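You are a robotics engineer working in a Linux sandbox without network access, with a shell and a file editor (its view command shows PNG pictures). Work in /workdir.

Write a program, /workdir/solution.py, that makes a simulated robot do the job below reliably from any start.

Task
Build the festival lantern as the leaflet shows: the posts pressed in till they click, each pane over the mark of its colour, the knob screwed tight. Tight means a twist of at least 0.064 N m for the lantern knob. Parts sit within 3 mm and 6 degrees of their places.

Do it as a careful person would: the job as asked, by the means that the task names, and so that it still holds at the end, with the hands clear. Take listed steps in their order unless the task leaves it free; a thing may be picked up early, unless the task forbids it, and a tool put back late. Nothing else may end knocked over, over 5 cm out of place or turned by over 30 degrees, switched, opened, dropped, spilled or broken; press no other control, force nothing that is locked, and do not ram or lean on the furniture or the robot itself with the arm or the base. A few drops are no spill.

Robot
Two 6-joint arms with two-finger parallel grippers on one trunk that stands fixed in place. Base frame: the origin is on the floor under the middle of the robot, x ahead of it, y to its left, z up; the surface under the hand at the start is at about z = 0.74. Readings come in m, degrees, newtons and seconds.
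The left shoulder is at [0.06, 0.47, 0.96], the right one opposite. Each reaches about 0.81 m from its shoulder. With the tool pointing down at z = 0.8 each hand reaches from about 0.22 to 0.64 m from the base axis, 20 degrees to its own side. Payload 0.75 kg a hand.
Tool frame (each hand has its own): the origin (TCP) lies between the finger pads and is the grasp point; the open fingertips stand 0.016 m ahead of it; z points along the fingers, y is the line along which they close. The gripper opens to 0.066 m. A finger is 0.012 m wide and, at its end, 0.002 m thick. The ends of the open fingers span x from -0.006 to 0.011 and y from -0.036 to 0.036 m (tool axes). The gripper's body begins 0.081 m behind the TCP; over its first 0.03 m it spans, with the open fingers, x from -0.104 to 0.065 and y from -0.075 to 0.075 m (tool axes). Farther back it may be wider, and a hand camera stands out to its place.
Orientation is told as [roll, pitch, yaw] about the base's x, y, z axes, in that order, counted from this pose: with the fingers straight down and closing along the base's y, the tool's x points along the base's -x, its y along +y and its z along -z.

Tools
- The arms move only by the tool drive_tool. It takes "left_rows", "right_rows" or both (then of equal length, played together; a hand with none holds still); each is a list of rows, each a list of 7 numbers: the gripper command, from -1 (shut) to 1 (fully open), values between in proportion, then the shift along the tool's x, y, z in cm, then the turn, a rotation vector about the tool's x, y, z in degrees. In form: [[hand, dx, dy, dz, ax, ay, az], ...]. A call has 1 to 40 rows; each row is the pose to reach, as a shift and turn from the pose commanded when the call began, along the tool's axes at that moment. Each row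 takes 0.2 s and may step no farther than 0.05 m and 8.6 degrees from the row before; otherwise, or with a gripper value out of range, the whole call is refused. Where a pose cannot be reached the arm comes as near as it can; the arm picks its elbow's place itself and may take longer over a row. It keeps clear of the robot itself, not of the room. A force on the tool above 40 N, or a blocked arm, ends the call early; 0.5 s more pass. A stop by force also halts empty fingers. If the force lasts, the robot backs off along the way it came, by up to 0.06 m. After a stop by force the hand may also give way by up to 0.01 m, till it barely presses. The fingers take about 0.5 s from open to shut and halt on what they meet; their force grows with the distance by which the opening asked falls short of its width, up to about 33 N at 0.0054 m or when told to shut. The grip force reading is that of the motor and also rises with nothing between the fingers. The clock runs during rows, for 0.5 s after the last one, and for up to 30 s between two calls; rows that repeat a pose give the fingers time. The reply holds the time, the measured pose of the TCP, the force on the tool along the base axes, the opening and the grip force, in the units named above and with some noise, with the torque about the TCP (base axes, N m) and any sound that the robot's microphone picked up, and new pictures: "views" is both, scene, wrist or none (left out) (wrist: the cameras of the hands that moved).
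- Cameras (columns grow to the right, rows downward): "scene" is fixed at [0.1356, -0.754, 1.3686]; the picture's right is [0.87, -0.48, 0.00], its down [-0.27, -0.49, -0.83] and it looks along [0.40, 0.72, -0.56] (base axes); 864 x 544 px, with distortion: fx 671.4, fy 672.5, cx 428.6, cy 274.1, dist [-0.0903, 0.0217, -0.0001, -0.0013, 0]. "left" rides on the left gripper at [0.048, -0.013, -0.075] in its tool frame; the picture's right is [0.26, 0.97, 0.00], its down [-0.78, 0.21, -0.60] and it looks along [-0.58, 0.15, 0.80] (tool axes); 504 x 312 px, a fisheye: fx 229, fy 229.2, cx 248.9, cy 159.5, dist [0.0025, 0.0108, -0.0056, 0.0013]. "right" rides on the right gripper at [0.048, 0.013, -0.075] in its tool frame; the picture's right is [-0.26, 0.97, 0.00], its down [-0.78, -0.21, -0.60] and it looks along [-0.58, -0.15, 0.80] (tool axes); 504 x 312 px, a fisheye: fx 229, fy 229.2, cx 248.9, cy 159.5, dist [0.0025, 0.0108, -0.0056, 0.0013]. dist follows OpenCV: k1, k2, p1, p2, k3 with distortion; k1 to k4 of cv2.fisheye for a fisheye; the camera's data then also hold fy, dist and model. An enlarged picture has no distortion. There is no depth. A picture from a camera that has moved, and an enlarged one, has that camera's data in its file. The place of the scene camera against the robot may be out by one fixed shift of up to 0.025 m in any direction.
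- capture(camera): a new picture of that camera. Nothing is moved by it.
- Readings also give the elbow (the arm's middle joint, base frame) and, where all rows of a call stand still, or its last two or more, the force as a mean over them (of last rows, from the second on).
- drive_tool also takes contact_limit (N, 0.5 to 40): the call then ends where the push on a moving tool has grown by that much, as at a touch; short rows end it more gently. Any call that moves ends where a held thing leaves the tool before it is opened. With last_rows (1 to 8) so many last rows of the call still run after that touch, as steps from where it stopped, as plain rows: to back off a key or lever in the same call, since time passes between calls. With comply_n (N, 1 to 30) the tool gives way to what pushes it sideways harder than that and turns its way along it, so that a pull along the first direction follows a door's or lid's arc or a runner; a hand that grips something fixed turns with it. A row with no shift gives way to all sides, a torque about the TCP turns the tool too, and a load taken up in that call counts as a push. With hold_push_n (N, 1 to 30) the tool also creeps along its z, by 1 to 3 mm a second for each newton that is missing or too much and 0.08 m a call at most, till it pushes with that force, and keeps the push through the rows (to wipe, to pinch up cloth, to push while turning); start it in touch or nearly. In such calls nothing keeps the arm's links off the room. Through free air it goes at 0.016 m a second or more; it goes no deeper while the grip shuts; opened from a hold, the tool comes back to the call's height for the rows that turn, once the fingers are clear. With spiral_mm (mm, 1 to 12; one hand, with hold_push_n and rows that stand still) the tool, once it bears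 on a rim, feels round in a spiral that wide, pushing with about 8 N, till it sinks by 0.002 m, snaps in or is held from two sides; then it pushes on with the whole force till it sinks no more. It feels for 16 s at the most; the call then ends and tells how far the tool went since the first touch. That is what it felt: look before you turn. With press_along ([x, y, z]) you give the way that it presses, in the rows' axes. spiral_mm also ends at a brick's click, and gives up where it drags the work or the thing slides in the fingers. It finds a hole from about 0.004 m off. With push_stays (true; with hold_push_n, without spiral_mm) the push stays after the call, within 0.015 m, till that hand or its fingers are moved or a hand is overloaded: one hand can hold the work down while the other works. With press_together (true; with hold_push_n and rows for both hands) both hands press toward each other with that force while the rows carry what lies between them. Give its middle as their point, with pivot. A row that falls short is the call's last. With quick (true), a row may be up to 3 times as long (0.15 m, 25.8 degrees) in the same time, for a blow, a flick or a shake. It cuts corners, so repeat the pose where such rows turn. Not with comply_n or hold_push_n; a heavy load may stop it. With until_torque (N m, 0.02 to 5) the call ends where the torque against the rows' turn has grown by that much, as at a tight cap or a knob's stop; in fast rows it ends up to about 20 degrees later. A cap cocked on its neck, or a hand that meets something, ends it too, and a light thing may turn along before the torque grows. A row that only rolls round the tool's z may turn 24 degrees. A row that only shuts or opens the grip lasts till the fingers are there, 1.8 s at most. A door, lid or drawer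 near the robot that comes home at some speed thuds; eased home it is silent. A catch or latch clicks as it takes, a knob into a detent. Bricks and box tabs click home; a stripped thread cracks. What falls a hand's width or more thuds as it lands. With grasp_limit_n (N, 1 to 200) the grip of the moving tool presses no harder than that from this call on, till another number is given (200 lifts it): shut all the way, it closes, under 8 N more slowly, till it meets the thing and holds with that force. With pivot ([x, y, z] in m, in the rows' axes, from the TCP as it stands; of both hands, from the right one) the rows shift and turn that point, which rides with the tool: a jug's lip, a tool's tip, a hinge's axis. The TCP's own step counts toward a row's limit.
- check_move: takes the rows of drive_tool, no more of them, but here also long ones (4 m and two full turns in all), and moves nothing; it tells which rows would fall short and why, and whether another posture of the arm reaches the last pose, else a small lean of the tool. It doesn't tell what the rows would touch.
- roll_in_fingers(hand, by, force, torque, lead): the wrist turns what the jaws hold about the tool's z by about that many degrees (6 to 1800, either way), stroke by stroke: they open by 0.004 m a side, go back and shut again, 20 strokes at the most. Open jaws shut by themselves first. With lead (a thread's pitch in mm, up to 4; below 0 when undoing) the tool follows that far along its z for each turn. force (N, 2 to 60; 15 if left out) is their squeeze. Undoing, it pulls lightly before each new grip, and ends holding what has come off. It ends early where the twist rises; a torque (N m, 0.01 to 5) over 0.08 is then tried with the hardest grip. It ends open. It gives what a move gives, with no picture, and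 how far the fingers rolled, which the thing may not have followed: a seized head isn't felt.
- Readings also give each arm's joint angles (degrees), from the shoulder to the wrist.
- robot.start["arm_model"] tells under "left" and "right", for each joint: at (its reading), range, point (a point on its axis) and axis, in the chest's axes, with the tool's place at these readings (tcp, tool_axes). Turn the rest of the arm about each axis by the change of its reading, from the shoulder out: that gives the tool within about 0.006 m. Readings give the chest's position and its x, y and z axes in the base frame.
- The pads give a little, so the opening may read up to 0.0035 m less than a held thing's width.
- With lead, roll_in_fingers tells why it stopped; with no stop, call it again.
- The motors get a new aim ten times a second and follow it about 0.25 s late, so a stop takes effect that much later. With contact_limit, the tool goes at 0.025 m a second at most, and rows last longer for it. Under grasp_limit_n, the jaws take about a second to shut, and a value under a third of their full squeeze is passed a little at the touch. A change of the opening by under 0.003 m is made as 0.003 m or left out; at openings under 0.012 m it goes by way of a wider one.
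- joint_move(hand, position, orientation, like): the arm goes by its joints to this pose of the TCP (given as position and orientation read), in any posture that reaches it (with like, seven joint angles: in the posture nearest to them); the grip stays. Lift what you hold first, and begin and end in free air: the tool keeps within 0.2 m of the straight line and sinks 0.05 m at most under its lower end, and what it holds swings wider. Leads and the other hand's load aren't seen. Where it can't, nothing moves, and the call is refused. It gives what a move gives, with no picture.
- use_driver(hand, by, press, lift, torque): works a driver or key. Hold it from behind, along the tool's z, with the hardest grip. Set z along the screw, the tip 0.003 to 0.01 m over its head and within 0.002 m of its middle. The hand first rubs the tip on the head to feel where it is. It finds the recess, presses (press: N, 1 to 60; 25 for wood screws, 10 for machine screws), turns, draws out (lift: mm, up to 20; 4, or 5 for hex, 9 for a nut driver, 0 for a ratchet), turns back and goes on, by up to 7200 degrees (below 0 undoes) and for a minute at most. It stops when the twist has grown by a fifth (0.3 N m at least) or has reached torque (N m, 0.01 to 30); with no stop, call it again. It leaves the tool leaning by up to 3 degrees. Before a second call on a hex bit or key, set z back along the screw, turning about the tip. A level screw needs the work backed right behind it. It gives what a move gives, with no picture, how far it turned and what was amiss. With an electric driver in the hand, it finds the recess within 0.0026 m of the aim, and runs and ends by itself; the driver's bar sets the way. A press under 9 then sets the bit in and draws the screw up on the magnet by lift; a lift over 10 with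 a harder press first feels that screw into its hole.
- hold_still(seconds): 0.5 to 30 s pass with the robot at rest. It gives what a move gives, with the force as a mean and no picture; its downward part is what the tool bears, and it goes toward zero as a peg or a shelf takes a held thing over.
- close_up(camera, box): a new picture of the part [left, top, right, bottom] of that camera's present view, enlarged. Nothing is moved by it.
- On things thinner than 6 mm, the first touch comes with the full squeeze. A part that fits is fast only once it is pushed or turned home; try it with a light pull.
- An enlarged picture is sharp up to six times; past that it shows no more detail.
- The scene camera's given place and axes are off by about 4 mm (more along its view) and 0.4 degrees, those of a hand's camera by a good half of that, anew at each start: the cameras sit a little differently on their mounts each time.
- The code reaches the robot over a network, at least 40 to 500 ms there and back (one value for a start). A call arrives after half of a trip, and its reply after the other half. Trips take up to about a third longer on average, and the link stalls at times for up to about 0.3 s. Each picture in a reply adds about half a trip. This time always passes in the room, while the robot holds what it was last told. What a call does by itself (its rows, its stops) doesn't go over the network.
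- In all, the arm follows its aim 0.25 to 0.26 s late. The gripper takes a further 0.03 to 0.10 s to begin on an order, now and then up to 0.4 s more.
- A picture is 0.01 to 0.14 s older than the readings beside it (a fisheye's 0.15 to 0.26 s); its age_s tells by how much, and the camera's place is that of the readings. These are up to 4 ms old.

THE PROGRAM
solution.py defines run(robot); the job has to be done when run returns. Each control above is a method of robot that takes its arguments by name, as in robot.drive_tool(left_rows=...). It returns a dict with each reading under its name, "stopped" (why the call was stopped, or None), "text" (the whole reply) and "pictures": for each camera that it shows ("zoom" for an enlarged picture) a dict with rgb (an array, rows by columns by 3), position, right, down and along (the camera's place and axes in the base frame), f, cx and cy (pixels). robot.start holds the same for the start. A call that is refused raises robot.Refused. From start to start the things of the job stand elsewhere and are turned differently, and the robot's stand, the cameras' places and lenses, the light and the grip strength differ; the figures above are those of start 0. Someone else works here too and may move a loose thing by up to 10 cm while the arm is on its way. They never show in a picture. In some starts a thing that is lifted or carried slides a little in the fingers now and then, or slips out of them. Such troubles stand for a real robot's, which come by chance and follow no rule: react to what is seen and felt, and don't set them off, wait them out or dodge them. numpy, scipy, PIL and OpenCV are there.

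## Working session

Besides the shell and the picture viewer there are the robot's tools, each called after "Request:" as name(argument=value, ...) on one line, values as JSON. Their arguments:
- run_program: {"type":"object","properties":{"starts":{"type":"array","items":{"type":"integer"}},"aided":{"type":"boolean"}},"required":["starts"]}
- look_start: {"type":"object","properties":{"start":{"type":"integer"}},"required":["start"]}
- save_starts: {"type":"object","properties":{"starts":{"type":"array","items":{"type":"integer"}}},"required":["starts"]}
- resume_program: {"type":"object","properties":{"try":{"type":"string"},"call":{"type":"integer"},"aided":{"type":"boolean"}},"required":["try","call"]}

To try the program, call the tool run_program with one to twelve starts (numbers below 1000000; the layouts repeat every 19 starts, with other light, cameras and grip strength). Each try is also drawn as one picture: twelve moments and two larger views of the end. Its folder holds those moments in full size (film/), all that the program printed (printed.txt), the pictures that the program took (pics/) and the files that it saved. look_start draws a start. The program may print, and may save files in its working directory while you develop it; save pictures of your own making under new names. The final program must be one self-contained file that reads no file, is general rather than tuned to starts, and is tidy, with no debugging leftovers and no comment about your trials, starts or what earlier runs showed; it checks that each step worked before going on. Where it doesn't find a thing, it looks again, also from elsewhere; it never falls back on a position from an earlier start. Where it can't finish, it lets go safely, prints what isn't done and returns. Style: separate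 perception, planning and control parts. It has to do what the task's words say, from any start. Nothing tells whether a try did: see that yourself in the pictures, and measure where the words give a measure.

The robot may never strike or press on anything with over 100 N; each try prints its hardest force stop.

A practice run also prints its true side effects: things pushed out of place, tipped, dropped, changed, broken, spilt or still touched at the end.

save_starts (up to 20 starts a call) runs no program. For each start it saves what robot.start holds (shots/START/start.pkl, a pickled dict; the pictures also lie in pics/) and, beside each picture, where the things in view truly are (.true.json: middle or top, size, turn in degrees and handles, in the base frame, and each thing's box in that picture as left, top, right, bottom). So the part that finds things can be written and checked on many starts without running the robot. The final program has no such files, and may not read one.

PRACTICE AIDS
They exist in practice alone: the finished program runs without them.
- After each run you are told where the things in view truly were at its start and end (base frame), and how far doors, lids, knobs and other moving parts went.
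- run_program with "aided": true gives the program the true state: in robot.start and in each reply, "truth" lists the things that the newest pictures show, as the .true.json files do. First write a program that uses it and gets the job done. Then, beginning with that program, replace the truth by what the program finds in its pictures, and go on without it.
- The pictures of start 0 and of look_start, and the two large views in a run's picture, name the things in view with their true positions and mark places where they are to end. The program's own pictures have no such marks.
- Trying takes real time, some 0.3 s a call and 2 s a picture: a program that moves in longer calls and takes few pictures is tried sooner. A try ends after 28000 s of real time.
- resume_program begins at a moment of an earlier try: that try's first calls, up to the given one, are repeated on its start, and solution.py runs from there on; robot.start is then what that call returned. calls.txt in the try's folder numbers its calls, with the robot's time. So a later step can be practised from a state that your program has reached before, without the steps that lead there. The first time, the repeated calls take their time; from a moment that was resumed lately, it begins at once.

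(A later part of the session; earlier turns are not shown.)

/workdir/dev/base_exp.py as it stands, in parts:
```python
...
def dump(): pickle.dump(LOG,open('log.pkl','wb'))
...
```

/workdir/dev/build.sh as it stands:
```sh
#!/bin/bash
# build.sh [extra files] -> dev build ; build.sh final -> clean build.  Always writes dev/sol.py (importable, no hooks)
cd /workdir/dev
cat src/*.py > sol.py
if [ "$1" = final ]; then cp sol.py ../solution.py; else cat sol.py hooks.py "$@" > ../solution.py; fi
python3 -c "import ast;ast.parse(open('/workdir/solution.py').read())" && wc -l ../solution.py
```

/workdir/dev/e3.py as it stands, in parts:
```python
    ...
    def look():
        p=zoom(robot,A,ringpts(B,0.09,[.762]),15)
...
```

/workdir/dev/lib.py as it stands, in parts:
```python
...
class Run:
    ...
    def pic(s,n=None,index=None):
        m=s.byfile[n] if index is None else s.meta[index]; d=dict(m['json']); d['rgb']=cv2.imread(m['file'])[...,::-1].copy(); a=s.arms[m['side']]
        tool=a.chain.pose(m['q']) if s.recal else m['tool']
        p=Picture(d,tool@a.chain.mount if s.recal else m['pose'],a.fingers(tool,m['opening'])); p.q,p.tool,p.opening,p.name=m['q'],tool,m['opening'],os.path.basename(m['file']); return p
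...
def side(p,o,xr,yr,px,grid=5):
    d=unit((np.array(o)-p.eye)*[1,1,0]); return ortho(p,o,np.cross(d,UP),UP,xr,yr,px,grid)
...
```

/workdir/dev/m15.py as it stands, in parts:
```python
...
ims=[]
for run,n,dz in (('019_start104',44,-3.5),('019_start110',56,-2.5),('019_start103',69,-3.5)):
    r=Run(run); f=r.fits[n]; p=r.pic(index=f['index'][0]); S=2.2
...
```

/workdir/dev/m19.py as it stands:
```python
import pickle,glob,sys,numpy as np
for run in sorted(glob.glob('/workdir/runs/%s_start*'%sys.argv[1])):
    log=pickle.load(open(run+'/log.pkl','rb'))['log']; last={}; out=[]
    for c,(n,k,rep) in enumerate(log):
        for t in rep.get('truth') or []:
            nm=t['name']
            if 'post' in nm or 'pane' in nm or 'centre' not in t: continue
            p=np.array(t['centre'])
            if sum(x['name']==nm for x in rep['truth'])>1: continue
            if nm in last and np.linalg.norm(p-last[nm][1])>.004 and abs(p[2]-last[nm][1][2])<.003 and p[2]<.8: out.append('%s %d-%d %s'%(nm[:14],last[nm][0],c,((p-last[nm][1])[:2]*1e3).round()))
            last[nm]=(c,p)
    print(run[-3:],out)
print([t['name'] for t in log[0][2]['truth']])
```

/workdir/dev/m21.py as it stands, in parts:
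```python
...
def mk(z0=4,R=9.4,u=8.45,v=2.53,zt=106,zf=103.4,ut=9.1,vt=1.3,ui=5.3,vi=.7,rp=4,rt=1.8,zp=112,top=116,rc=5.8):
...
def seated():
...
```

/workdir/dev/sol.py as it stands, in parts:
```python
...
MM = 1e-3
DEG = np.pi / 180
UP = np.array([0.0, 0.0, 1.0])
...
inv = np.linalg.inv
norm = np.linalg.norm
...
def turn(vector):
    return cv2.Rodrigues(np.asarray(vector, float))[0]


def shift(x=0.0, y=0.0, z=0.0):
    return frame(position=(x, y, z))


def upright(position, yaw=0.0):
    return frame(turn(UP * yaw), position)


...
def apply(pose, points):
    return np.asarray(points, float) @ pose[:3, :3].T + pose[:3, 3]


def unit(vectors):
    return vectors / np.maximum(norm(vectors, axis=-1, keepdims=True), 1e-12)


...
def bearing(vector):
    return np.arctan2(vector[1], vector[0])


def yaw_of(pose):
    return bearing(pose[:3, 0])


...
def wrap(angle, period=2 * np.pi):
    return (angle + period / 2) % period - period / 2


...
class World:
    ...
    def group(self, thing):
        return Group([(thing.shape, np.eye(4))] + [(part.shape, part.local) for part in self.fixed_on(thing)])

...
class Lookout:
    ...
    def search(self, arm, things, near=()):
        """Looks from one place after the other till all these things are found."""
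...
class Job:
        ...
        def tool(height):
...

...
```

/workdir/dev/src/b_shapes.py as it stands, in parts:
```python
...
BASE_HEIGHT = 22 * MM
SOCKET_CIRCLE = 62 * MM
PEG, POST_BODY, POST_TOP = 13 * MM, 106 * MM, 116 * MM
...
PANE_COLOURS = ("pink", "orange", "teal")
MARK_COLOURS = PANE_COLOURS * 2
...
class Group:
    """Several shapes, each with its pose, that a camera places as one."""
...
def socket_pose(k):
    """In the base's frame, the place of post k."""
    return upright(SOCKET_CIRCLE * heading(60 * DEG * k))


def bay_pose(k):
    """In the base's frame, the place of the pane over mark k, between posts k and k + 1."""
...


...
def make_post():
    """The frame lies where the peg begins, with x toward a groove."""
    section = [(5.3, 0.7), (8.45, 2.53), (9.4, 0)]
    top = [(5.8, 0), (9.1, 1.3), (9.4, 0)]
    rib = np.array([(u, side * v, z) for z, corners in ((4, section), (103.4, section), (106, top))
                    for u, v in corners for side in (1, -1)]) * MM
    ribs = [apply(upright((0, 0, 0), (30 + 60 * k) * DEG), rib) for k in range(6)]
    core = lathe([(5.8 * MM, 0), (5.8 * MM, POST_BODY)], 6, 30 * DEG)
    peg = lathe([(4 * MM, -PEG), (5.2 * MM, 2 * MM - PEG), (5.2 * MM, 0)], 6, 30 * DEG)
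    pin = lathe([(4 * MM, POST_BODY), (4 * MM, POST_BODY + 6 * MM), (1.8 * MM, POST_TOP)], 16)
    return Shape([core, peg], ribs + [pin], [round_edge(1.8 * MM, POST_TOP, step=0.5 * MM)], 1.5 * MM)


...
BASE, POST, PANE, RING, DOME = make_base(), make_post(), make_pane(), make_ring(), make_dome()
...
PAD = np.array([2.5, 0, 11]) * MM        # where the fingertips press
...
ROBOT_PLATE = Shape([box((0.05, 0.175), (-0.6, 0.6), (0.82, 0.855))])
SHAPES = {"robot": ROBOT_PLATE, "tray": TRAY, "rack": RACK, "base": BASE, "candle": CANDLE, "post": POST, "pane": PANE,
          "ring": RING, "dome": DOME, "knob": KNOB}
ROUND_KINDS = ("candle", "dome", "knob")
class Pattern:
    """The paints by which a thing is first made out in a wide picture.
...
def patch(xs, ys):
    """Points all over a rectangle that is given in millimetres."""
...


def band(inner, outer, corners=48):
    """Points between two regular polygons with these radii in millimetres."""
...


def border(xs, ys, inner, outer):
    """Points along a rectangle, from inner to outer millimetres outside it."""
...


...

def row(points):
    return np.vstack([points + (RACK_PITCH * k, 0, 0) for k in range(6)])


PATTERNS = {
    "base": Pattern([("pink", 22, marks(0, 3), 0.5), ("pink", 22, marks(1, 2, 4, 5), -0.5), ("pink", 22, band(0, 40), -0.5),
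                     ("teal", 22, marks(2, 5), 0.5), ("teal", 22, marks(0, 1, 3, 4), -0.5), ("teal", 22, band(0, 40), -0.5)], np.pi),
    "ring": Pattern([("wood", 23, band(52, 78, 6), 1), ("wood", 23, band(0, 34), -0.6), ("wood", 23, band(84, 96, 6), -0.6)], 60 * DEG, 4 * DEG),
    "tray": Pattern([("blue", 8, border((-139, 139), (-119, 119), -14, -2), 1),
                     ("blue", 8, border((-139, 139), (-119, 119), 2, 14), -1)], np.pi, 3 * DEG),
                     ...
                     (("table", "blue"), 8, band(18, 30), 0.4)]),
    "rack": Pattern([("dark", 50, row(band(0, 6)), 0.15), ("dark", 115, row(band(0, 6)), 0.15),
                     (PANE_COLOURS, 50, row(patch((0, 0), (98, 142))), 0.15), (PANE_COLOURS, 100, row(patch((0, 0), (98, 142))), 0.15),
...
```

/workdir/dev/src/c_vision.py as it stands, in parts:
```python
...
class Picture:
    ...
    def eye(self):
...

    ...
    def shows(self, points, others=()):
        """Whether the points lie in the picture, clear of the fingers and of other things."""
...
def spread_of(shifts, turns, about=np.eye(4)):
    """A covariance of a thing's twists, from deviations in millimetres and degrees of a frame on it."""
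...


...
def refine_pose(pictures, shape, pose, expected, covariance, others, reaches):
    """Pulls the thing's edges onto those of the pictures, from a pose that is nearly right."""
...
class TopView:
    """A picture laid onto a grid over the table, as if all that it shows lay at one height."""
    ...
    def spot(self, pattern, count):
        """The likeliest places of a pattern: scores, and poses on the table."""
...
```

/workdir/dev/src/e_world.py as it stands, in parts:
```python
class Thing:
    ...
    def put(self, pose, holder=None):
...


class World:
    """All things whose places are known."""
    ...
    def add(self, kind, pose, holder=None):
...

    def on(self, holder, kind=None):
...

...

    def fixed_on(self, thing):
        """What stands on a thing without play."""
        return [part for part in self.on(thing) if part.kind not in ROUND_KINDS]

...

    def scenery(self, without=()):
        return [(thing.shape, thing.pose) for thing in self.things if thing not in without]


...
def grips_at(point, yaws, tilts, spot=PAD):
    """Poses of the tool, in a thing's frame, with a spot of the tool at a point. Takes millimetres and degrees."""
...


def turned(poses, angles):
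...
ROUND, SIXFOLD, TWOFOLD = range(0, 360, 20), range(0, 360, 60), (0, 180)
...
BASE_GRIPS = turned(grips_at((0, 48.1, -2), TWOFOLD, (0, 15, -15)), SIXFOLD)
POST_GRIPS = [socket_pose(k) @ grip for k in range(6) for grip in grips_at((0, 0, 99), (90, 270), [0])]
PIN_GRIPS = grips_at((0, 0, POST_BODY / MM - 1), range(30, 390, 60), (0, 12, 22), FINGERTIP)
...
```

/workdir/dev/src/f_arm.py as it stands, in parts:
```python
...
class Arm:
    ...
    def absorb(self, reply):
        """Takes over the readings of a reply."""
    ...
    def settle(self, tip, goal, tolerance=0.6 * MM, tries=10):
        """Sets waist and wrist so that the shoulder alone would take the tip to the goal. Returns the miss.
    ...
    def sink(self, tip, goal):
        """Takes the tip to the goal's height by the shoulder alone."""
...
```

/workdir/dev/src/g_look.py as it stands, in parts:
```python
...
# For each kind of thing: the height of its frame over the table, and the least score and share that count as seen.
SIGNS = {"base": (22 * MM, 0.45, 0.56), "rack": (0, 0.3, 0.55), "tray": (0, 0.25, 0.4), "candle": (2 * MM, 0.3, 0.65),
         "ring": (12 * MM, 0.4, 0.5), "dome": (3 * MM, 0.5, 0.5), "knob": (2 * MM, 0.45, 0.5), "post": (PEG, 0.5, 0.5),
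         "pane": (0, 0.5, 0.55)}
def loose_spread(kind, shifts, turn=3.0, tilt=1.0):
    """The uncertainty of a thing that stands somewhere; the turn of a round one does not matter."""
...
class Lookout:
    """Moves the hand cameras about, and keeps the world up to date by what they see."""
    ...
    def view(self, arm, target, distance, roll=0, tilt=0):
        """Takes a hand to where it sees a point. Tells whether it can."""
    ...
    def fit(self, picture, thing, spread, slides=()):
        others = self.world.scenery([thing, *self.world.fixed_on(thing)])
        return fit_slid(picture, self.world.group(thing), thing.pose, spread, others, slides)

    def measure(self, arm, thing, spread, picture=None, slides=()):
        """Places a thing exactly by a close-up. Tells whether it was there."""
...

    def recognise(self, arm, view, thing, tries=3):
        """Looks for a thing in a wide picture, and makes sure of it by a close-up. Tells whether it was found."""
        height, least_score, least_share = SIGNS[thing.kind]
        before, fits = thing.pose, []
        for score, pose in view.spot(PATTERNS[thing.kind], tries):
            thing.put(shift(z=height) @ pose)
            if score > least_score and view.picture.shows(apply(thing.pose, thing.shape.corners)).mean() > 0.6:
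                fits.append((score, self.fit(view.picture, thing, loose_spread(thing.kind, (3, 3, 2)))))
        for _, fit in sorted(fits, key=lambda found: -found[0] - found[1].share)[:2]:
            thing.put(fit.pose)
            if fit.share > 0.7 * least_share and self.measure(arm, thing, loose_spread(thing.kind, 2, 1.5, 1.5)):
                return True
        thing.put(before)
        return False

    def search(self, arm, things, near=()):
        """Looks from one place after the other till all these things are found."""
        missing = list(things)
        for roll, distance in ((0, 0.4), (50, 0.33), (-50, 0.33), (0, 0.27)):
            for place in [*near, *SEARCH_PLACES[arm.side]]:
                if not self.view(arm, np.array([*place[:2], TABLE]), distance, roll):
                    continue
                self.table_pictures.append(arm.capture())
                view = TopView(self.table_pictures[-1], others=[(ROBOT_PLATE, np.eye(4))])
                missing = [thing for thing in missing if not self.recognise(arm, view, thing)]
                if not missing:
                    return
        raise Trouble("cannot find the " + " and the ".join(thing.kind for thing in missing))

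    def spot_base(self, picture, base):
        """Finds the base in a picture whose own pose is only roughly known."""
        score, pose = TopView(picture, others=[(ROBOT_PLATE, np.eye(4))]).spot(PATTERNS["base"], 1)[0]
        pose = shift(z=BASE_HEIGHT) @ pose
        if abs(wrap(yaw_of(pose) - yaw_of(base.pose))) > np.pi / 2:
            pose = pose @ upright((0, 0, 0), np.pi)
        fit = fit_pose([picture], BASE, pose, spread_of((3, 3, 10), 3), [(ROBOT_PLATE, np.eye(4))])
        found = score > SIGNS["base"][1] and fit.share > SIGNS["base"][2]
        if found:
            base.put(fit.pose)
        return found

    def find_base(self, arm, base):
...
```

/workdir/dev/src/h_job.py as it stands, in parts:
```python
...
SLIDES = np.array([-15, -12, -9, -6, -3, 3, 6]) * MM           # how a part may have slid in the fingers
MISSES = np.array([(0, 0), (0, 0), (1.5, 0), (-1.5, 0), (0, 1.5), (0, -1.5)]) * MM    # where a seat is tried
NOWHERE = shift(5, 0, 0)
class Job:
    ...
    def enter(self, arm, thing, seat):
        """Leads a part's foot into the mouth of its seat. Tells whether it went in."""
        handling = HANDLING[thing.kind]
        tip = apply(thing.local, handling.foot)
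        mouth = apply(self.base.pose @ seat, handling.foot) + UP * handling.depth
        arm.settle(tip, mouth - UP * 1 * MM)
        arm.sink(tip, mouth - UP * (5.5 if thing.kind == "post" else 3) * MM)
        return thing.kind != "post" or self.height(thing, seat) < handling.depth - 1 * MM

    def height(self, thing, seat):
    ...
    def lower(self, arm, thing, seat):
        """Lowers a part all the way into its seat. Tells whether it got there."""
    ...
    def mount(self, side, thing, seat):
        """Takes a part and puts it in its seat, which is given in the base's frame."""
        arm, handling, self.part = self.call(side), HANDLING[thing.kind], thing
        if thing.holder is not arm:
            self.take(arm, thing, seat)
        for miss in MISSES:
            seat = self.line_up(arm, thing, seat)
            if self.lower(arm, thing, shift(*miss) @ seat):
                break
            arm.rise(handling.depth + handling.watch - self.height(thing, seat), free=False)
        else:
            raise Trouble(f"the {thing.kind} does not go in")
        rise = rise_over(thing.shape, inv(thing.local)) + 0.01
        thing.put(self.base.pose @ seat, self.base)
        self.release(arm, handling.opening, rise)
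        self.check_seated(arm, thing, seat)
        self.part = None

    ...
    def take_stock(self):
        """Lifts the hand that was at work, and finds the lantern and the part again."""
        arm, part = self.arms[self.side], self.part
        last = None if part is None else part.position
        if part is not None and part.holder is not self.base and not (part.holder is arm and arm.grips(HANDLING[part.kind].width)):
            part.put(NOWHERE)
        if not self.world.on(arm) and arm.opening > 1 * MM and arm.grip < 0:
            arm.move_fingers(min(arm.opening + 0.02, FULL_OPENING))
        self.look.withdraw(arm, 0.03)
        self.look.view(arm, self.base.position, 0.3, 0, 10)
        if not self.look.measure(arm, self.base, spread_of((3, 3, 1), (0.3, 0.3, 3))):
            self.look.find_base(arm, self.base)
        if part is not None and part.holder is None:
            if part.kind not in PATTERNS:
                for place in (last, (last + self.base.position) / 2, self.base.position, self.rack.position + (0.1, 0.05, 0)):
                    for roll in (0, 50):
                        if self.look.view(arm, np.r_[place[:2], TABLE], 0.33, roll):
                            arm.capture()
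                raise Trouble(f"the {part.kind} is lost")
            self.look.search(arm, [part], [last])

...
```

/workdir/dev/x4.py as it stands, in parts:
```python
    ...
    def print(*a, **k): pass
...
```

```bash
cd /workdir/dev && cat > m22.py <<'E'
from m21 import *
import re
SE=seated()[::2]
HE=[]
for run in ('104','111','101','112','113','114'):
    r=Run('020_start'+run,recal=True); T=open(r.folder+'/trace.txt').read().split('\n'); fits=[]; k=0
    for i,l in enumerate(T):
        m=re.search(r'fit#(\d+)',l)
        if m: fits.append(int(m.group(1)))
        if '> lower left post' in l:
            fb,f=r.fits[fits[-2]],r.fits[fits[-1]]
            if fb['members'][0][0]!='base': continue
            pb,p=r.pic(index=fb['index'][0]),r.pic(index=f['index'][0])
            oth=[(SHAPES[k],X) for k,X in fb['others'] if k]+[(SHAPES[k],fb['pose']@X) for k,X in fb['members'][1:]]
            B=refine_pose([pb],BASE,fb['pose'],fb['pose'],spread_of(5,(.15,.15,3)),oth,(1.5*MM,.8*MM,.5*MM,.5*MM)).pose
            mid=apply(f['pose'],(0,0,.0515)); rep=r.log[f['call']][2]
            tp=min([t for t in rep['truth'] if 'post' in t['name']],key=lambda t:norm(np.array(t['centre'])-mid)); tb=[t for t in rep['truth'] if 'base' in t['name']][0]
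            HE.append([p,f['pose'],inv(f['pose'])@p.tool@shift(*PAD),B[:3,3]+np.array(tp['centre'])-tb['centre']-UP*.011,unit((mid-r.arms['left'].chain.shoulder)*[1,1,0])])
def ev(par,upd=False,step=3):
    S=mk(**par); a=[];b=[];e=[];es=[]
    for p,nom,oth,B in SE:
        g=refine_pose([p],S,nom,nom,spread_of((.02,.02,.02),(.05,.05,2)),oth,(.8*MM,.5*MM)); a.append(g.share)
    for c in HE[::step]:
        p,T,pad,mid,rad=c
        g=refine_pose([p],S,T,T,spread_of((1.5,.7,1),(1,2,2),pad),(),(.8*MM,.5*MM)); b.append(g.share)
        d=(apply(g.pose,(0,0,.0515))-mid)*1e3; e.append([d@rad,d@np.cross(UP,rad),d[2]])
        if upd: c[1]=g.pose
    e=np.array(e); return np.mean(a)+np.mean(b),np.mean(a),np.mean(b),e.mean(0),e.std(0)
par=dict(z0=4,R=9.4,u=8.45,v=2.53,zt=106,zf=103.4,ut=9.1,vt=1.3,rp=4,rt=1.8,zp=112,top=116)
print(ev(par,True,1))
for sc in (1.01,1.02,1.03):
    q={k:(v*sc if k in('R','u','v','ut','vt','rp','rt') else v) for k,v in par.items()}; ev(q,True,1); ev(q,True,1); print(sc,ev(q,True,1),flush=True)
import pickle; pickle.dump((SE,HE),open('/workdir/tmp/posts.pkl','wb'))
E
time python3 m22.py
```

```text
(np.float64(1.575369225406616), np.float64(0.69065404891557), np.float64(0.884715176491046), array([-1.39, -0.04,  0.94]), array([0.84, 0.53, 0.49]))
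1.01 (np.float64(1.5862523288366033), np.float64(0.702494094949054), np.float64(0.8837582338875491), array([-0.9 ,  0.06,  0.44]), array([0.81, 0.53, 0.49]))
1.02 (np.float64(1.575099814611225), np.float64(0.6999633916247537), np.float64(0.8751364229864711), array([-0.45,  0.15, -0.01]), array([0.79, 0.53, 0.53]))
1.03 (np.float64(1.542412619044899), np.float64(0.6836315176106434), np.float64(0.8587811014342557), array([ 0.01,  0.24, -0.3 ]), array([0.83, 0.54, 0.56]))
real	0m38.653s
user	0m34.540s
sys	0m1.835s
```

```bash
cd /workdir/dev && cat > m23.py <<'E'
from m21 import *
import re,pickle
HE=[]
for run in ('020_start104','020_start111','020_start101','020_start112','020_start113','020_start114'):
    r=Run(run,recal=True); T=open(r.folder+'/trace.txt').read().split('\n'); fits=[]; a=r.arms['left']
    for i,l in enumerate(T):
        m=re.search(r'fit#(\d+)',l)
        if m: fits.append(int(m.group(1)))
        if '> lower left post' in l:
            fb,f=r.fits[fits[-2]],r.fits[fits[-1]]
            if fb['members'][0][0]!='base': continue
            pb,p=r.pic(index=fb['index'][0]),r.pic(index=f['index'][0])
            oth=[(SHAPES[k],X) for k,X in fb['others'] if k]+[(SHAPES[k],fb['pose']@X) for k,X in fb['members'][1:]]
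            B=refine_pose([pb],BASE,fb['pose'],fb['pose'],spread_of(5,(.15,.15,3)),oth,(1.5*MM,.8*MM,.5*MM,.5*MM)).pose
            j=next(j for j in range(i,i+9) if ' sink ' in T[j]); k=next(j for j in range(i,i+19) if '< lower' in T[j]); ok='True' in T[k]
            a.absorb(r.log[int(T[j].split()[0])][2]); t1=a.pose
            kk=next((j for j in range(i,k) if 'creep' in T[j]),j); a.absorb(r.log[int(T[kk].split()[0])][2]); t2=a.pose
            mid=apply(f['pose'],(0,0,.0515)); rep=r.log[f['call']][2]
            tp=min([t for t in rep['truth'] if 'post' in t['name']],key=lambda t:norm(np.array(t['centre'])-mid)); tb=[t for t in rep['truth'] if 'base' in t['name']][0]
            HE.append([p,f['pose'],inv(f['pose'])@p.tool@shift(*PAD),B,unit((mid-a.chain.shoulder)*[1,1,0]),ok,t1,t2,B[:3,3]+np.array(tp['centre'])-tb['centre']-UP*.011])
def ev(par,show=False):
    S=mk(**par); e=[]
    for c in HE:
        p,T,pad,B,rad,ok,t1,t2,mid=c
        for _ in range(2): g=refine_pose([p],S,T,T,spread_of((1.5,.7,2),(1,2,2),pad),(),(.8*MM,.5*MM)); T=g.pose
        c[1]=T; row=[g.share]
        for t in (t1,t2):
            foot=apply(t@inv(p.tool)@T,(0,0,-.013)); s=min((apply(B@socket_pose(k),(0,0,0)) for k in range(6)),key=lambda s:norm(s-foot)); d=(foot-s)*1e3
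            row+=[d@rad,d@np.cross(UP,rad),d[2]]
        d=(apply(T,(0,0,.0515))-mid)*1e3
        e.append(row+[d@rad,d[2],ok])
    e=np.array(e); ok=e[:,-1]>0
    print('ok  ',e[ok].mean(0),e[ok].std(0)); print('fail',e[~ok].mean(0),e[~ok].std(0))
    if show: print(e[~ok][:,1:4].round(1).T)
par=dict(z0=4,R=9.4,u=8.45,v=2.53,zt=106,zf=103.4,ut=9.1,vt=1.3,rp=4,rt=1.8,zp=112,top=116)
ev(par)
q={k:(v*1.02 if k in('R','u','v','ut','vt','rp','rt') else v) for k,v in par.items()}; ev(q); ev(q,True)
for z0 in (2,3,5): print(z0); ev(dict(q,z0=z0))
E
time python3 m23.py
```

```text
ok   [  0.89  -2.    -0.19  -6.3    1.22  -0.31 -11.86  -1.23   0.92   1.  ] [0.04 0.91 0.4  2.08 1.39 0.48 0.51 0.72 0.53 0.  ]
fail [ 0.87  1.28  0.48  0.71  1.28  0.48  0.71 -1.64  0.98  0.  ] [0.03 1.14 0.85 0.84 1.14 0.85 0.84 0.96 0.4  0.  ]
ok   [  0.88  -1.57  -0.09  -7.3    1.65  -0.21 -12.85  -0.33  -0.07   1.  ] [0.04 0.92 0.38 2.1  1.39 0.49 0.48 0.68 0.51 0.  ]
fail [ 0.87  1.69  0.56 -0.16  1.69  0.56 -0.16 -0.66  0.12  0.  ] [0.03 1.12 0.84 0.89 1.12 0.84 0.89 0.9  0.51 0.  ]
ok   [  0.88  -1.56  -0.09  -7.31   1.66  -0.21 -12.86  -0.32  -0.08   1.  ] [0.03 0.92 0.38 2.1  1.39 0.49 0.48 0.68 0.52 0.  ]
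fail [ 0.87  1.69  0.56 -0.17  1.69  0.56 -0.17 -0.65  0.11  0.  ] [0.03 1.12 0.84 0.9  1.12 0.84 0.9  0.91 0.52 0.  ]
[[ 2.8  0.4  1.9  1.8  0.3  1.3  1.7  0.4  1.3  1.7  1.4  1.   2.2  2.8  2.3  1.   1.3  1.2  5.4]
 [-0.6  0.1  0.6  0.9  1.4 -1.3  0.9  0.9  0.1  2.1 -0.2  0.6  0.4  0.4  1.1  2.5  0.1  0.4  0.4]
 [-0.3 -1.6 -0.2  0.4 -0.5  0.4 -0.5 -0.8 -1.3 -0.2  0.5 -1.6 -0.5  0.2  0.2  0.2 -0.4  0.1  2.6]]
2
ok   [  0.89  -0.92   0.04  -7.07   2.3   -0.08 -12.62  -0.18   0.18   1.  ] [0.04 0.89 0.36 2.11 1.42 0.53 0.48 0.65 0.5  0.  ]
fail [ 0.87  2.52  0.7   0.08  2.52  0.7   0.08 -0.46  0.35  0.  ] [0.03 1.15 0.84 0.88 1.15 0.84 0.88 0.88 0.49 0.  ]
3
ok   [  0.89  -1.27  -0.03  -7.22   1.95  -0.15 -12.77  -0.25   0.02   1.  ] [0.04 0.9  0.37 2.11 1.41 0.51 0.48 0.66 0.51 0.  ]
fail [ 0.87  2.11  0.63 -0.07  2.11  0.63 -0.07 -0.54  0.21  0.  ] [0.03 1.13 0.85 0.89 1.13 0.85 0.89 0.89 0.52 0.  ]
5
ok   [  0.87  -1.07   0.01  -7.09   2.15  -0.11 -12.64  -0.23   0.15   1.  ] [0.03 1.   0.37 2.11 1.42 0.53 0.45 0.67 0.48 0.  ]
fail [ 0.85  2.43  0.7   0.07  2.43  0.7   0.07 -0.5   0.35  0.  ] [0.02 1.17 0.84 0.89 1.17 0.84 0.89 0.87 0.52 0.  ]
real	0m24.712s
user	0m22.983s
sys	0m0.359s
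```

```bash
cd /workdir/dev && cat > m24.py <<'E'
# held-part fits with large changes, and pane/ring entry results
import glob,sys,re
for run in sorted(glob.glob('/workdir/runs/%s_start*'%sys.argv[1])):
    T=open(run+'/trace.txt').read().split('\n'); inl=False; out=[]; low={}
    for l in T:
        if '> line_up' in l: inl=True; first=True
        if '> lower' in l or 'RAISE' in l: inl=False
        if '> lower' in l: kind=l.split()[-1]
        if '< lower' in l: low[kind]=low.get(kind,'')+('.' if 'True' in l else 'x')
        m=re.search(r'fit#(\d+) (\w+) pic (\d+) share ([\d.]+) n \d+ \[(.*?)\]',l)
        if inl and m and m.group(2)!='base':
            v=[float(x) for x in m.group(5).split()]
            if abs(v[2])>3 or max(map(abs,v[3:5]))>3.5 or float(m.group(4))<.65: out.append('#%s %s c%s sh%s %s'%(m.group(1),m.group(2),m.group(3),m.group(4),[round(x) for x in v]))
    print(run[-4:],low,*out,sep=' | ')
E
python3 m24.py 020; python3 m19.py 020 | cut -c1-250
```

```text
t101 | {'candle': '.', 'post': 'x.xxxx.x..xxx..', 'pane': '...'}
t104 | {'candle': '.', 'post': '....x..', 'pane': '...'}
t111 | {'candle': '.', 'post': '......', 'pane': '...'} | #96 pane c300 sh0.91 [0, 0, -4, 0, 0, 0]
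t112 | {'candle': '.', 'post': '...x.xx..', 'pane': '...'}
t113 | {'candle': '.', 'post': '......', 'pane': '...'}
t114 | {'candle': '.', 'post': '.xxxxxx'}
101 ['lantern base 60-61 [-95.  70.]', 'lantern base 497-498 [4. 1.]', 'electric candl 497-498 [4. 1.]', 'lantern base 523-524 [-3. -3.]', 'electric candl 523-524 [-3. -3.]', 'lantern base 535-536 [ 1. -5.]', 'electric candl 535-536 [ 1. -5.]', 'lant
104 ['lantern base 57-58 [ 0. 21.]', 'lantern base 381-382 [-12.  -2.]', 'electric candl 381-382 [-12.  -2.]']
111 ['lantern base 63-64 [18. 63.]', 'lantern base 381-382 [-9.  2.]', 'electric candl 381-382 [-9.  2.]']
112 ['lantern base 58-59 [-32.  76.]', 'lantern base 423-424 [ 9. 14.]', 'electric candl 423-424 [ 9. 14.]']
113 ['lantern base 60-61 [-67.  65.]', 'lantern base 61-62 [-12.   7.]', 'lantern base 394-395 [6. 6.]', 'electric candl 394-395 [6. 6.]']
114 ['lantern base 64-65 [-127.  -71.]']
['lantern base', 'electric candle', 'pink lantern pane', 'orange lantern pane', 'teal lantern pane', 'pink lantern pane', 'orange lantern pane', 'teal lantern pane', 'lantern crown ring', 'lantern dome', 'lantern post', 'lantern post', 'lantern post'
```

```bash
cd /workdir/dev
cat > ed.py <<'E'
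def sub(f,a,b,n=1):
    p='/workdir/dev/src/'+f; s=open(p).read(); assert s.count(a)>=1,(f,a); open(p,'w').write(s.replace(a,b) if n==0 else s.replace(a,b,n))
def cut(f,a,b,new):
    """replace from a up to (not including) b"""
    p='/workdir/dev/src/'+f; s=open(p).read(); i=s.index(a); j=s.index(b,i+1) if b else len(s); open(p,'w').write(s[:i]+new+s[j:])
E
python3 - <<'E'
from ed import *
sub('b_shapes.py','[(5.3, 0.7), (8.45, 2.53), (9.4, 0)]','[(5.3, 0.7), (8.62, 2.58), (9.6, 0)]')
sub('b_shapes.py','[(5.8, 0), (9.1, 1.3), (9.4, 0)]','[(5.8, 0), (9.3, 1.3), (9.6, 0)]')
sub('b_shapes.py','((4, section), (103.4','((3.5, section), (103.4')
sub('b_shapes.py','[(4 * MM, POST_BODY), (4 * MM, POST_BODY + 6 * MM), (1.8 * MM, POST_TOP)]','[(4.05 * MM, POST_BODY), (4.05 * MM, POST_BODY + 6 * MM), (1.8 * MM, POST_TOP)]')
cut('b_shapes.py','def row(points):','PATTERNS = {','')
cut('b_shapes.py','    "rack": Pattern(',None,'''    "rack": Pattern([("blue", 8, border((-23, 253), (-42, 192), -12, -2), 1),
                     ("blue", 8, border((-23, 253), (-42, 192), 2, 12), -1)], 2 * np.pi, 3 * DEG),
}
# What a part shows where it stands on another thing: its paint, points, their heights and its weight.
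PART_PATCHES = {"post": ("dark", band(0, 6), (30, 95), 1), "pane": (PANE_COLOURS, patch((-22, 22), (0, 0)), (45, 95), 1),
                "ring": ("wood", band(52, 78, 6), (11,), 5), "dome": ("red", band(0, 36), (15,), 7)}


def pattern_with(kind, floor, parts):
    """The pattern of a thing whose frame lies so high over the table, with these parts standing on it."""
    own, spots = PATTERNS[kind], {}
    parts = [part for part in parts if part.kind in PART_PATCHES]
    total = sum(PART_PATCHES[part.kind][3] for part in parts)
    share = min(0.05 * total, 0.6)
    for part in parts:
        paint, points, heights, weight = PART_PATCHES[part.kind]
        for height in heights:
            key = part.colour or paint, round((floor + part.local[2, 3]) / MM + height, -1)
            spots.setdefault(key, []).append((apply(part.local, points), share * weight / total / len(heights)))
    patches = [(paint, height / MM, points, weight * (1 - share)) for paint, height, points, weight in own.patches]
    patches += [(*key, np.vstack([points for points, _ in spot]), sum(weight for _, weight in spot)) for key, spot in spots.items()]
    return Pattern(patches, 2 * np.pi, 4 * DEG) if parts else own
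''')
cut('e_world.py','    def fixed_on(self','    def scenery','''    def landmarks(self, thing):
        """The parts on a thing that help to place it. The bare marks tell more than the first few posts."""
        parts = [part for part in self.on(thing) if part.kind not in ROUND_KINDS]
        return parts if thing.kind == "rack" or len(parts) >= 6 else []

    def group(self, thing):
        return Group([(thing.shape, np.eye(4))] + [(part.shape, part.local) for part in self.landmarks(thing)])

''')
sub('e_world.py','POST_GRIPS = [socket_pose(k) @ grip for k in range(6) for grip in grips_at((0, 0, 99), (90, 270), [0])]','POST_GRIPS = turned(grips_at((SOCKET_CIRCLE / MM, 0, 99), (90, 270), [0]), SIXFOLD)')
sub('g_look.py','self.world.fixed_on(thing)','self.world.landmarks(thing)')
cut('g_look.py','    def recognise(self','    def search(self','''    def recognise(self, arm, view, thing, tries=3):
        """Looks for a thing in a wide picture, and makes sure of it by a close-up. Tells whether it was found."""
        height, least_score, least_share = SIGNS[thing.kind]
        before, parts, fits = thing.pose, self.world.on(thing), []
        tilt = 0.3 if thing.kind in ("base", "rack") else 1
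        for score, pose in view.spot(pattern_with(thing.kind, height, parts), tries):
            thing.put(shift(z=height) @ pose)
            if thing.kind == "base" and len(parts) < 8 and abs(wrap(yaw_of(pose) - yaw_of(before))) > np.pi / 2:
                thing.put(thing.pose @ upright((0, 0, 0), np.pi))
            if score > least_score and view.picture.shows(apply(thing.pose, thing.shape.corners)).mean() > 0.6:
                fits.append((score, self.fit(view.picture, thing, loose_spread(thing.kind, (3, 3, 2), tilt=tilt))))
        for _, fit in sorted(fits, key=lambda found: -found[0] - found[1].share)[:2]:
            thing.put(fit.pose)
            if fit.share > 0.7 * least_share and self.measure(arm, thing, loose_spread(thing.kind, 2, 1.5, 1.5 * tilt)):
                return True
        thing.put(before)
        return False

''')
sub('g_look.py','"base": (22 * MM, 0.45, 0.56)','"base": (22 * MM, 0.25, 0.56)')
sub('g_look.py','found = score > SIGNS["base"][1] and fit.share > SIGNS["base"][2]','found = score > 0.45 and fit.share > 0.6')
sub('h_job.py','''        arm.settle(tip, mouth - UP * 1 * MM)
        arm.sink(tip, mouth - UP * (5.5 if thing.kind == "post" else 3) * MM)
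        return thing.kind != "post" or self.height(thing, seat) < handling.depth - 1 * MM
''','''        arm.settle(tip, mouth - UP * (0.3 if thing.kind == "post" else 1) * MM)
        for depth in (5, 8) if thing.kind == "post" else (3,):
            arm.sink(tip, mouth - UP * depth * MM)
            if thing.kind != "post" or self.height(thing, seat) < handling.depth - 2 * MM:
                return True
        return False
''')
sub('h_job.py','''            self.look.find_base(arm, self.base)
        if part is not None and part.holder is None''','''            self.look.search(arm, [self.base], [self.base.position])
        if part is not None and part.holder is None''')
sub('h_job.py','if self.lower(arm, thing, shift(*miss) @ seat):','aside = turn(UP * (bearing(self.base.position - arm.chain.shoulder) - yaw_of(self.base.pose))) @ miss\n            if self.lower(arm, thing, shift(*aside) @ seat):')
cut('h_job.py','MISSES = ','NOWHERE','# Where a seat is tried, one time after the other: away from the shoulder and to the side.\nMISSES = np.array([(0, 0, 0), (-0.7, 0, 0), (1.3, 0, 0), (-2, 0, 0), (0, 1.5, 0), (0, -1.5, 0)]) * MM\n')
E
./build.sh && cat > m25.py <<'E'
# offline test of pattern search for lantern / rack on wide pictures
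from lib import *
def mkworld(f,colours=None):
    w=World(); kind=f['members'][0][0]; th=w.add(kind,f['pose'])
    for k,T in f['members'][1:]:
        p=w.add(k,T,th)
        if k=='pane' and kind=='base': p.colour=MARK_COLOURS[min(range(6),key=lambda j:norm(bay_pose(j)[:3,3]-T[:3,3]))]
    return w,th
for run,n,first in (('020_start104',112,387),('020_start112',None,429),('019_start110',142,518)):
    r=Run(run,recal=True)
    f=r.fits[n] if n else [f for f in r.fits if len(f['members'])>8 and f['members'][0][0]=='base'][-1]
    w,th=mkworld(f); look=Lookout(r.arms,w)
    for i,m in enumerate(r.meta):
        if m['call']>=first and 'zoom' not in m['file']:
            p=r.pic(index=i); t0=time.time(); v=TopView(p,others=[(ROBOT_PLATE,np.eye(4))]); out=[]
            for score,pose in v.spot(pattern_with('base',BASE_HEIGHT,w.on(th)),2):
                th.put(shift(z=BASE_HEIGHT)@pose); g=look.fit(p,th,loose_spread('base',(3,3,2),tilt=.3))
                out.append('%.2f %s %.0f > sh %.2f %s %.0f'%(score,(pose[:2,3]*1e3).round(),yaw_of(pose)/DEG,g.share,(g.pose[:2,3]*1e3).round(),yaw_of(g.pose)/DEG))
            print(run[-3:],m['call'],*out,'%.0fs'%(time.time()-t0),sep=' | ')
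    print('prev',f['pose'][:2,3],yaw_of(f['pose'])/DEG)
E
python3 m25.py
```

```text
2146 ../solution.py
104 | 387 | 0.52 [276. -45.] 12 > sh 0.54 [276. -45.] 12 | 0.34 [270. -24.] -4 > sh 0.41 [271. -23.] -4 | 15s
104 | 389 | 0.36 [276. -45.] 12 > sh 0.56 [277. -45.] 12 | 0.27 [261. -30.] -152 > sh 0.37 [263. -30.] -151 | 11s
104 | 391 | 0.27 [ 198. -135.] -156 > sh 0.35 [ 198. -133.] -163 | 0.25 [ 216. -144.] -136 > sh 0.31 [ 216. -143.] -142 | 10s
104 | 393 | 0.25 [279. -42.] 12 > sh 0.58 [277. -44.] 12 | 0.23 [351.  -3.] 100 > sh 0.28 [348.   1.] 101 | 11s
104 | 395 | 0.25 [ 420. -669.] -136 > sh 0.31 [ 418. -671.] -134 | 0.24 [ 423. -699.] 48 > sh 0.29 [ 425. -697.] 46 | 12s
104 | 397 | 0.25 [351. 168.] -164 > sh 0.42 [348. 168.] -169 | 0.24 [339. 186.] 20 > sh 0.42 [338. 185.] 19 | 14s
104 | 399 | 0.22 [ 723. -678.] 40 > sh 0.18 [ 723. -678.] 39 | 0.22 [ 717. -720.] 180 > sh 0.16 [ 715. -723.] -178 | 14s
104 | 401 | 0.39 [276. -45.] 12 > sh 0.54 [277. -45.] 12 | 0.26 [285. -63.] 176 > sh 0.36 [282. -63.] 177 | 16s
104 | 403 | 0.23 [ 420. -690.] -128 > sh 0.22 [ 418. -691.] -128 | 0.23 [ 414. -657.] -152 > sh 0.21 [ 416. -655.] -152 | 15s
prev [ 0.29 -0.04] 23.341919441296195
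112 | 429 | 0.55 [321. -12.] 4 > sh 0.61 [320. -13.] 2 | 0.33 [318.   9.] -12 > sh 0.42 [319.   6.] -10 | 16s
112 | 431 | 0.35 [321. -12.] 4 > sh 0.57 [321. -13.] 1 | 0.28 [330. -54.] 144 > sh 0.32 [328. -53.] 150 | 16s
112 | 433 | 0.25 [ 732. -684.] 48 > sh 0.31 [ 729. -687.] 43 | 0.24 [ 675. -534.] 48 > sh 0.20 [ 675. -535.] 50 | 15s
112 | 435 | 0.39 [318.  -9.] 0 > sh 0.60 [319. -11.] 2 | 0.30 [333. -24.] 20 > sh 0.37 [328. -26.] 20 | 14s
112 | 437 | 0.28 [ 402. -669.] 60 > sh 0.28 [ 400. -671.] 63 | 0.25 [ 420. -684.] 64 > sh 0.27 [ 419. -685.] 65 | 16s
112 | 439 | 0.32 [321.  -9.] 0 > sh 0.56 [322. -10.] 1 | 0.27 [ 696. -720.] 32 > sh 0.29 [ 696. -721.] 31 | 14s
112 | 441 | 0.23 [ 690. -675.] 20 > sh 0.20 [ 688. -677.] 16 | 0.22 [ 681. -693.] 4 > sh 0.22 [ 680. -697.] 6 | 15s
112 | 443 | 0.36 [321. -12.] 4 > sh 0.57 [321. -13.] 1 | 0.27 [330. -45.] 152 > sh 0.35 [329. -44.] 151 | 17s
112 | 445 | 0.25 [ 429. -708.] -72 > sh 0.27 [ 428. -709.] -71 | 0.23 [ 405. -687.] -100 > sh 0.25 [ 404. -688.] -99 | 15s
prev [ 0.31 -0.03] 30.320087136636577
110 | 518 | 0.39 [330.  -9.] -144 > sh 0.69 [329. -10.] -146 | 0.31 [321. -27.] -156 > sh 0.32 [321. -21.] -158 | 19s
110 | 520 | 0.25 [ 279. -120.] 36 > sh 0.35 [ 279. -124.] 33 | 0.25 [318.  -3.] -132 > sh 0.46 [327.   0.] -136 | 19s
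110 | 522 | 0.21 [ 552. -408.] 148 > sh 0.28 [ 552. -409.] 147 | 0.21 [ 555. -603.] -84 > sh 0.26 [ 555. -602.] -84 | 19s
110 | 524 | 0.31 [321. -18.] -132 > sh 0.31 [322. -15.] -137 | 0.28 [303.  -9.] -120 > sh 0.30 [304.  -8.] -121 | 19s
110 | 526 | 0.23 [ 501. -516.] 16 > sh 0.17 [ 500. -520.] 19 | 0.21 [ 516. -531.] 20 > sh 0.19 [ 515. -532.] 20 | 21s
110 | 528 | 0.32 [339. -18.] -156 > sh 0.48 [336. -15.] -157 | 0.29 [357. -30.] -176 > sh 0.39 [355. -29.] -178 | 20s
110 | 530 | 0.20 [ 525. -585.] -108 > sh 0.22 [ 526. -583.] -110 | 0.20 [ 543. -597.] -96 > sh 0.22 [ 544. -594.] -99 | 19s
110 | 532 | 0.25 [ 276. -117.] 32 > sh 0.35 [ 278. -121.] 32 | 0.25 [321.  -3.] -132 > sh 0.46 [327.  -8.] -132 | 20s
110 | 534 | 0.19 [ 513. -129.] 116 > sh 0.27 [ 511. -126.] 113 | 0.18 [ 498. -144.] 124 > sh 0.28 [ 498. -144.] 124 | 18s
prev [ 0.33 -0.01] -145.02671003334828
```

```bash
cd /workdir && wc -l dev/src/*.py solution.py && cat dev/build.sh
```

```text
   170 dev/src/a_geometry.py
   266 dev/src/b_shapes.py
   306 dev/src/c_vision.py
   184 dev/src/d_chain.py
   288 dev/src/e_world.py
   242 dev/src/f_arm.py
   190 dev/src/g_look.py
   377 dev/src/h_job.py
  2146 solution.py
  4169 total
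#!/bin/bash
# build.sh [extra files] -> dev build ; build.sh final -> clean build.  Always writes dev/sol.py (importable, no hooks)
cd /workdir/dev
cat src/*.py > sol.py
if [ "$1" = final ]; then cp sol.py ../solution.py; else cat sol.py hooks.py "$@" > ../solution.py; fi
python3 -c "import ast;ast.parse(open('/workdir/solution.py').read())" && wc -l ../solution.py
```

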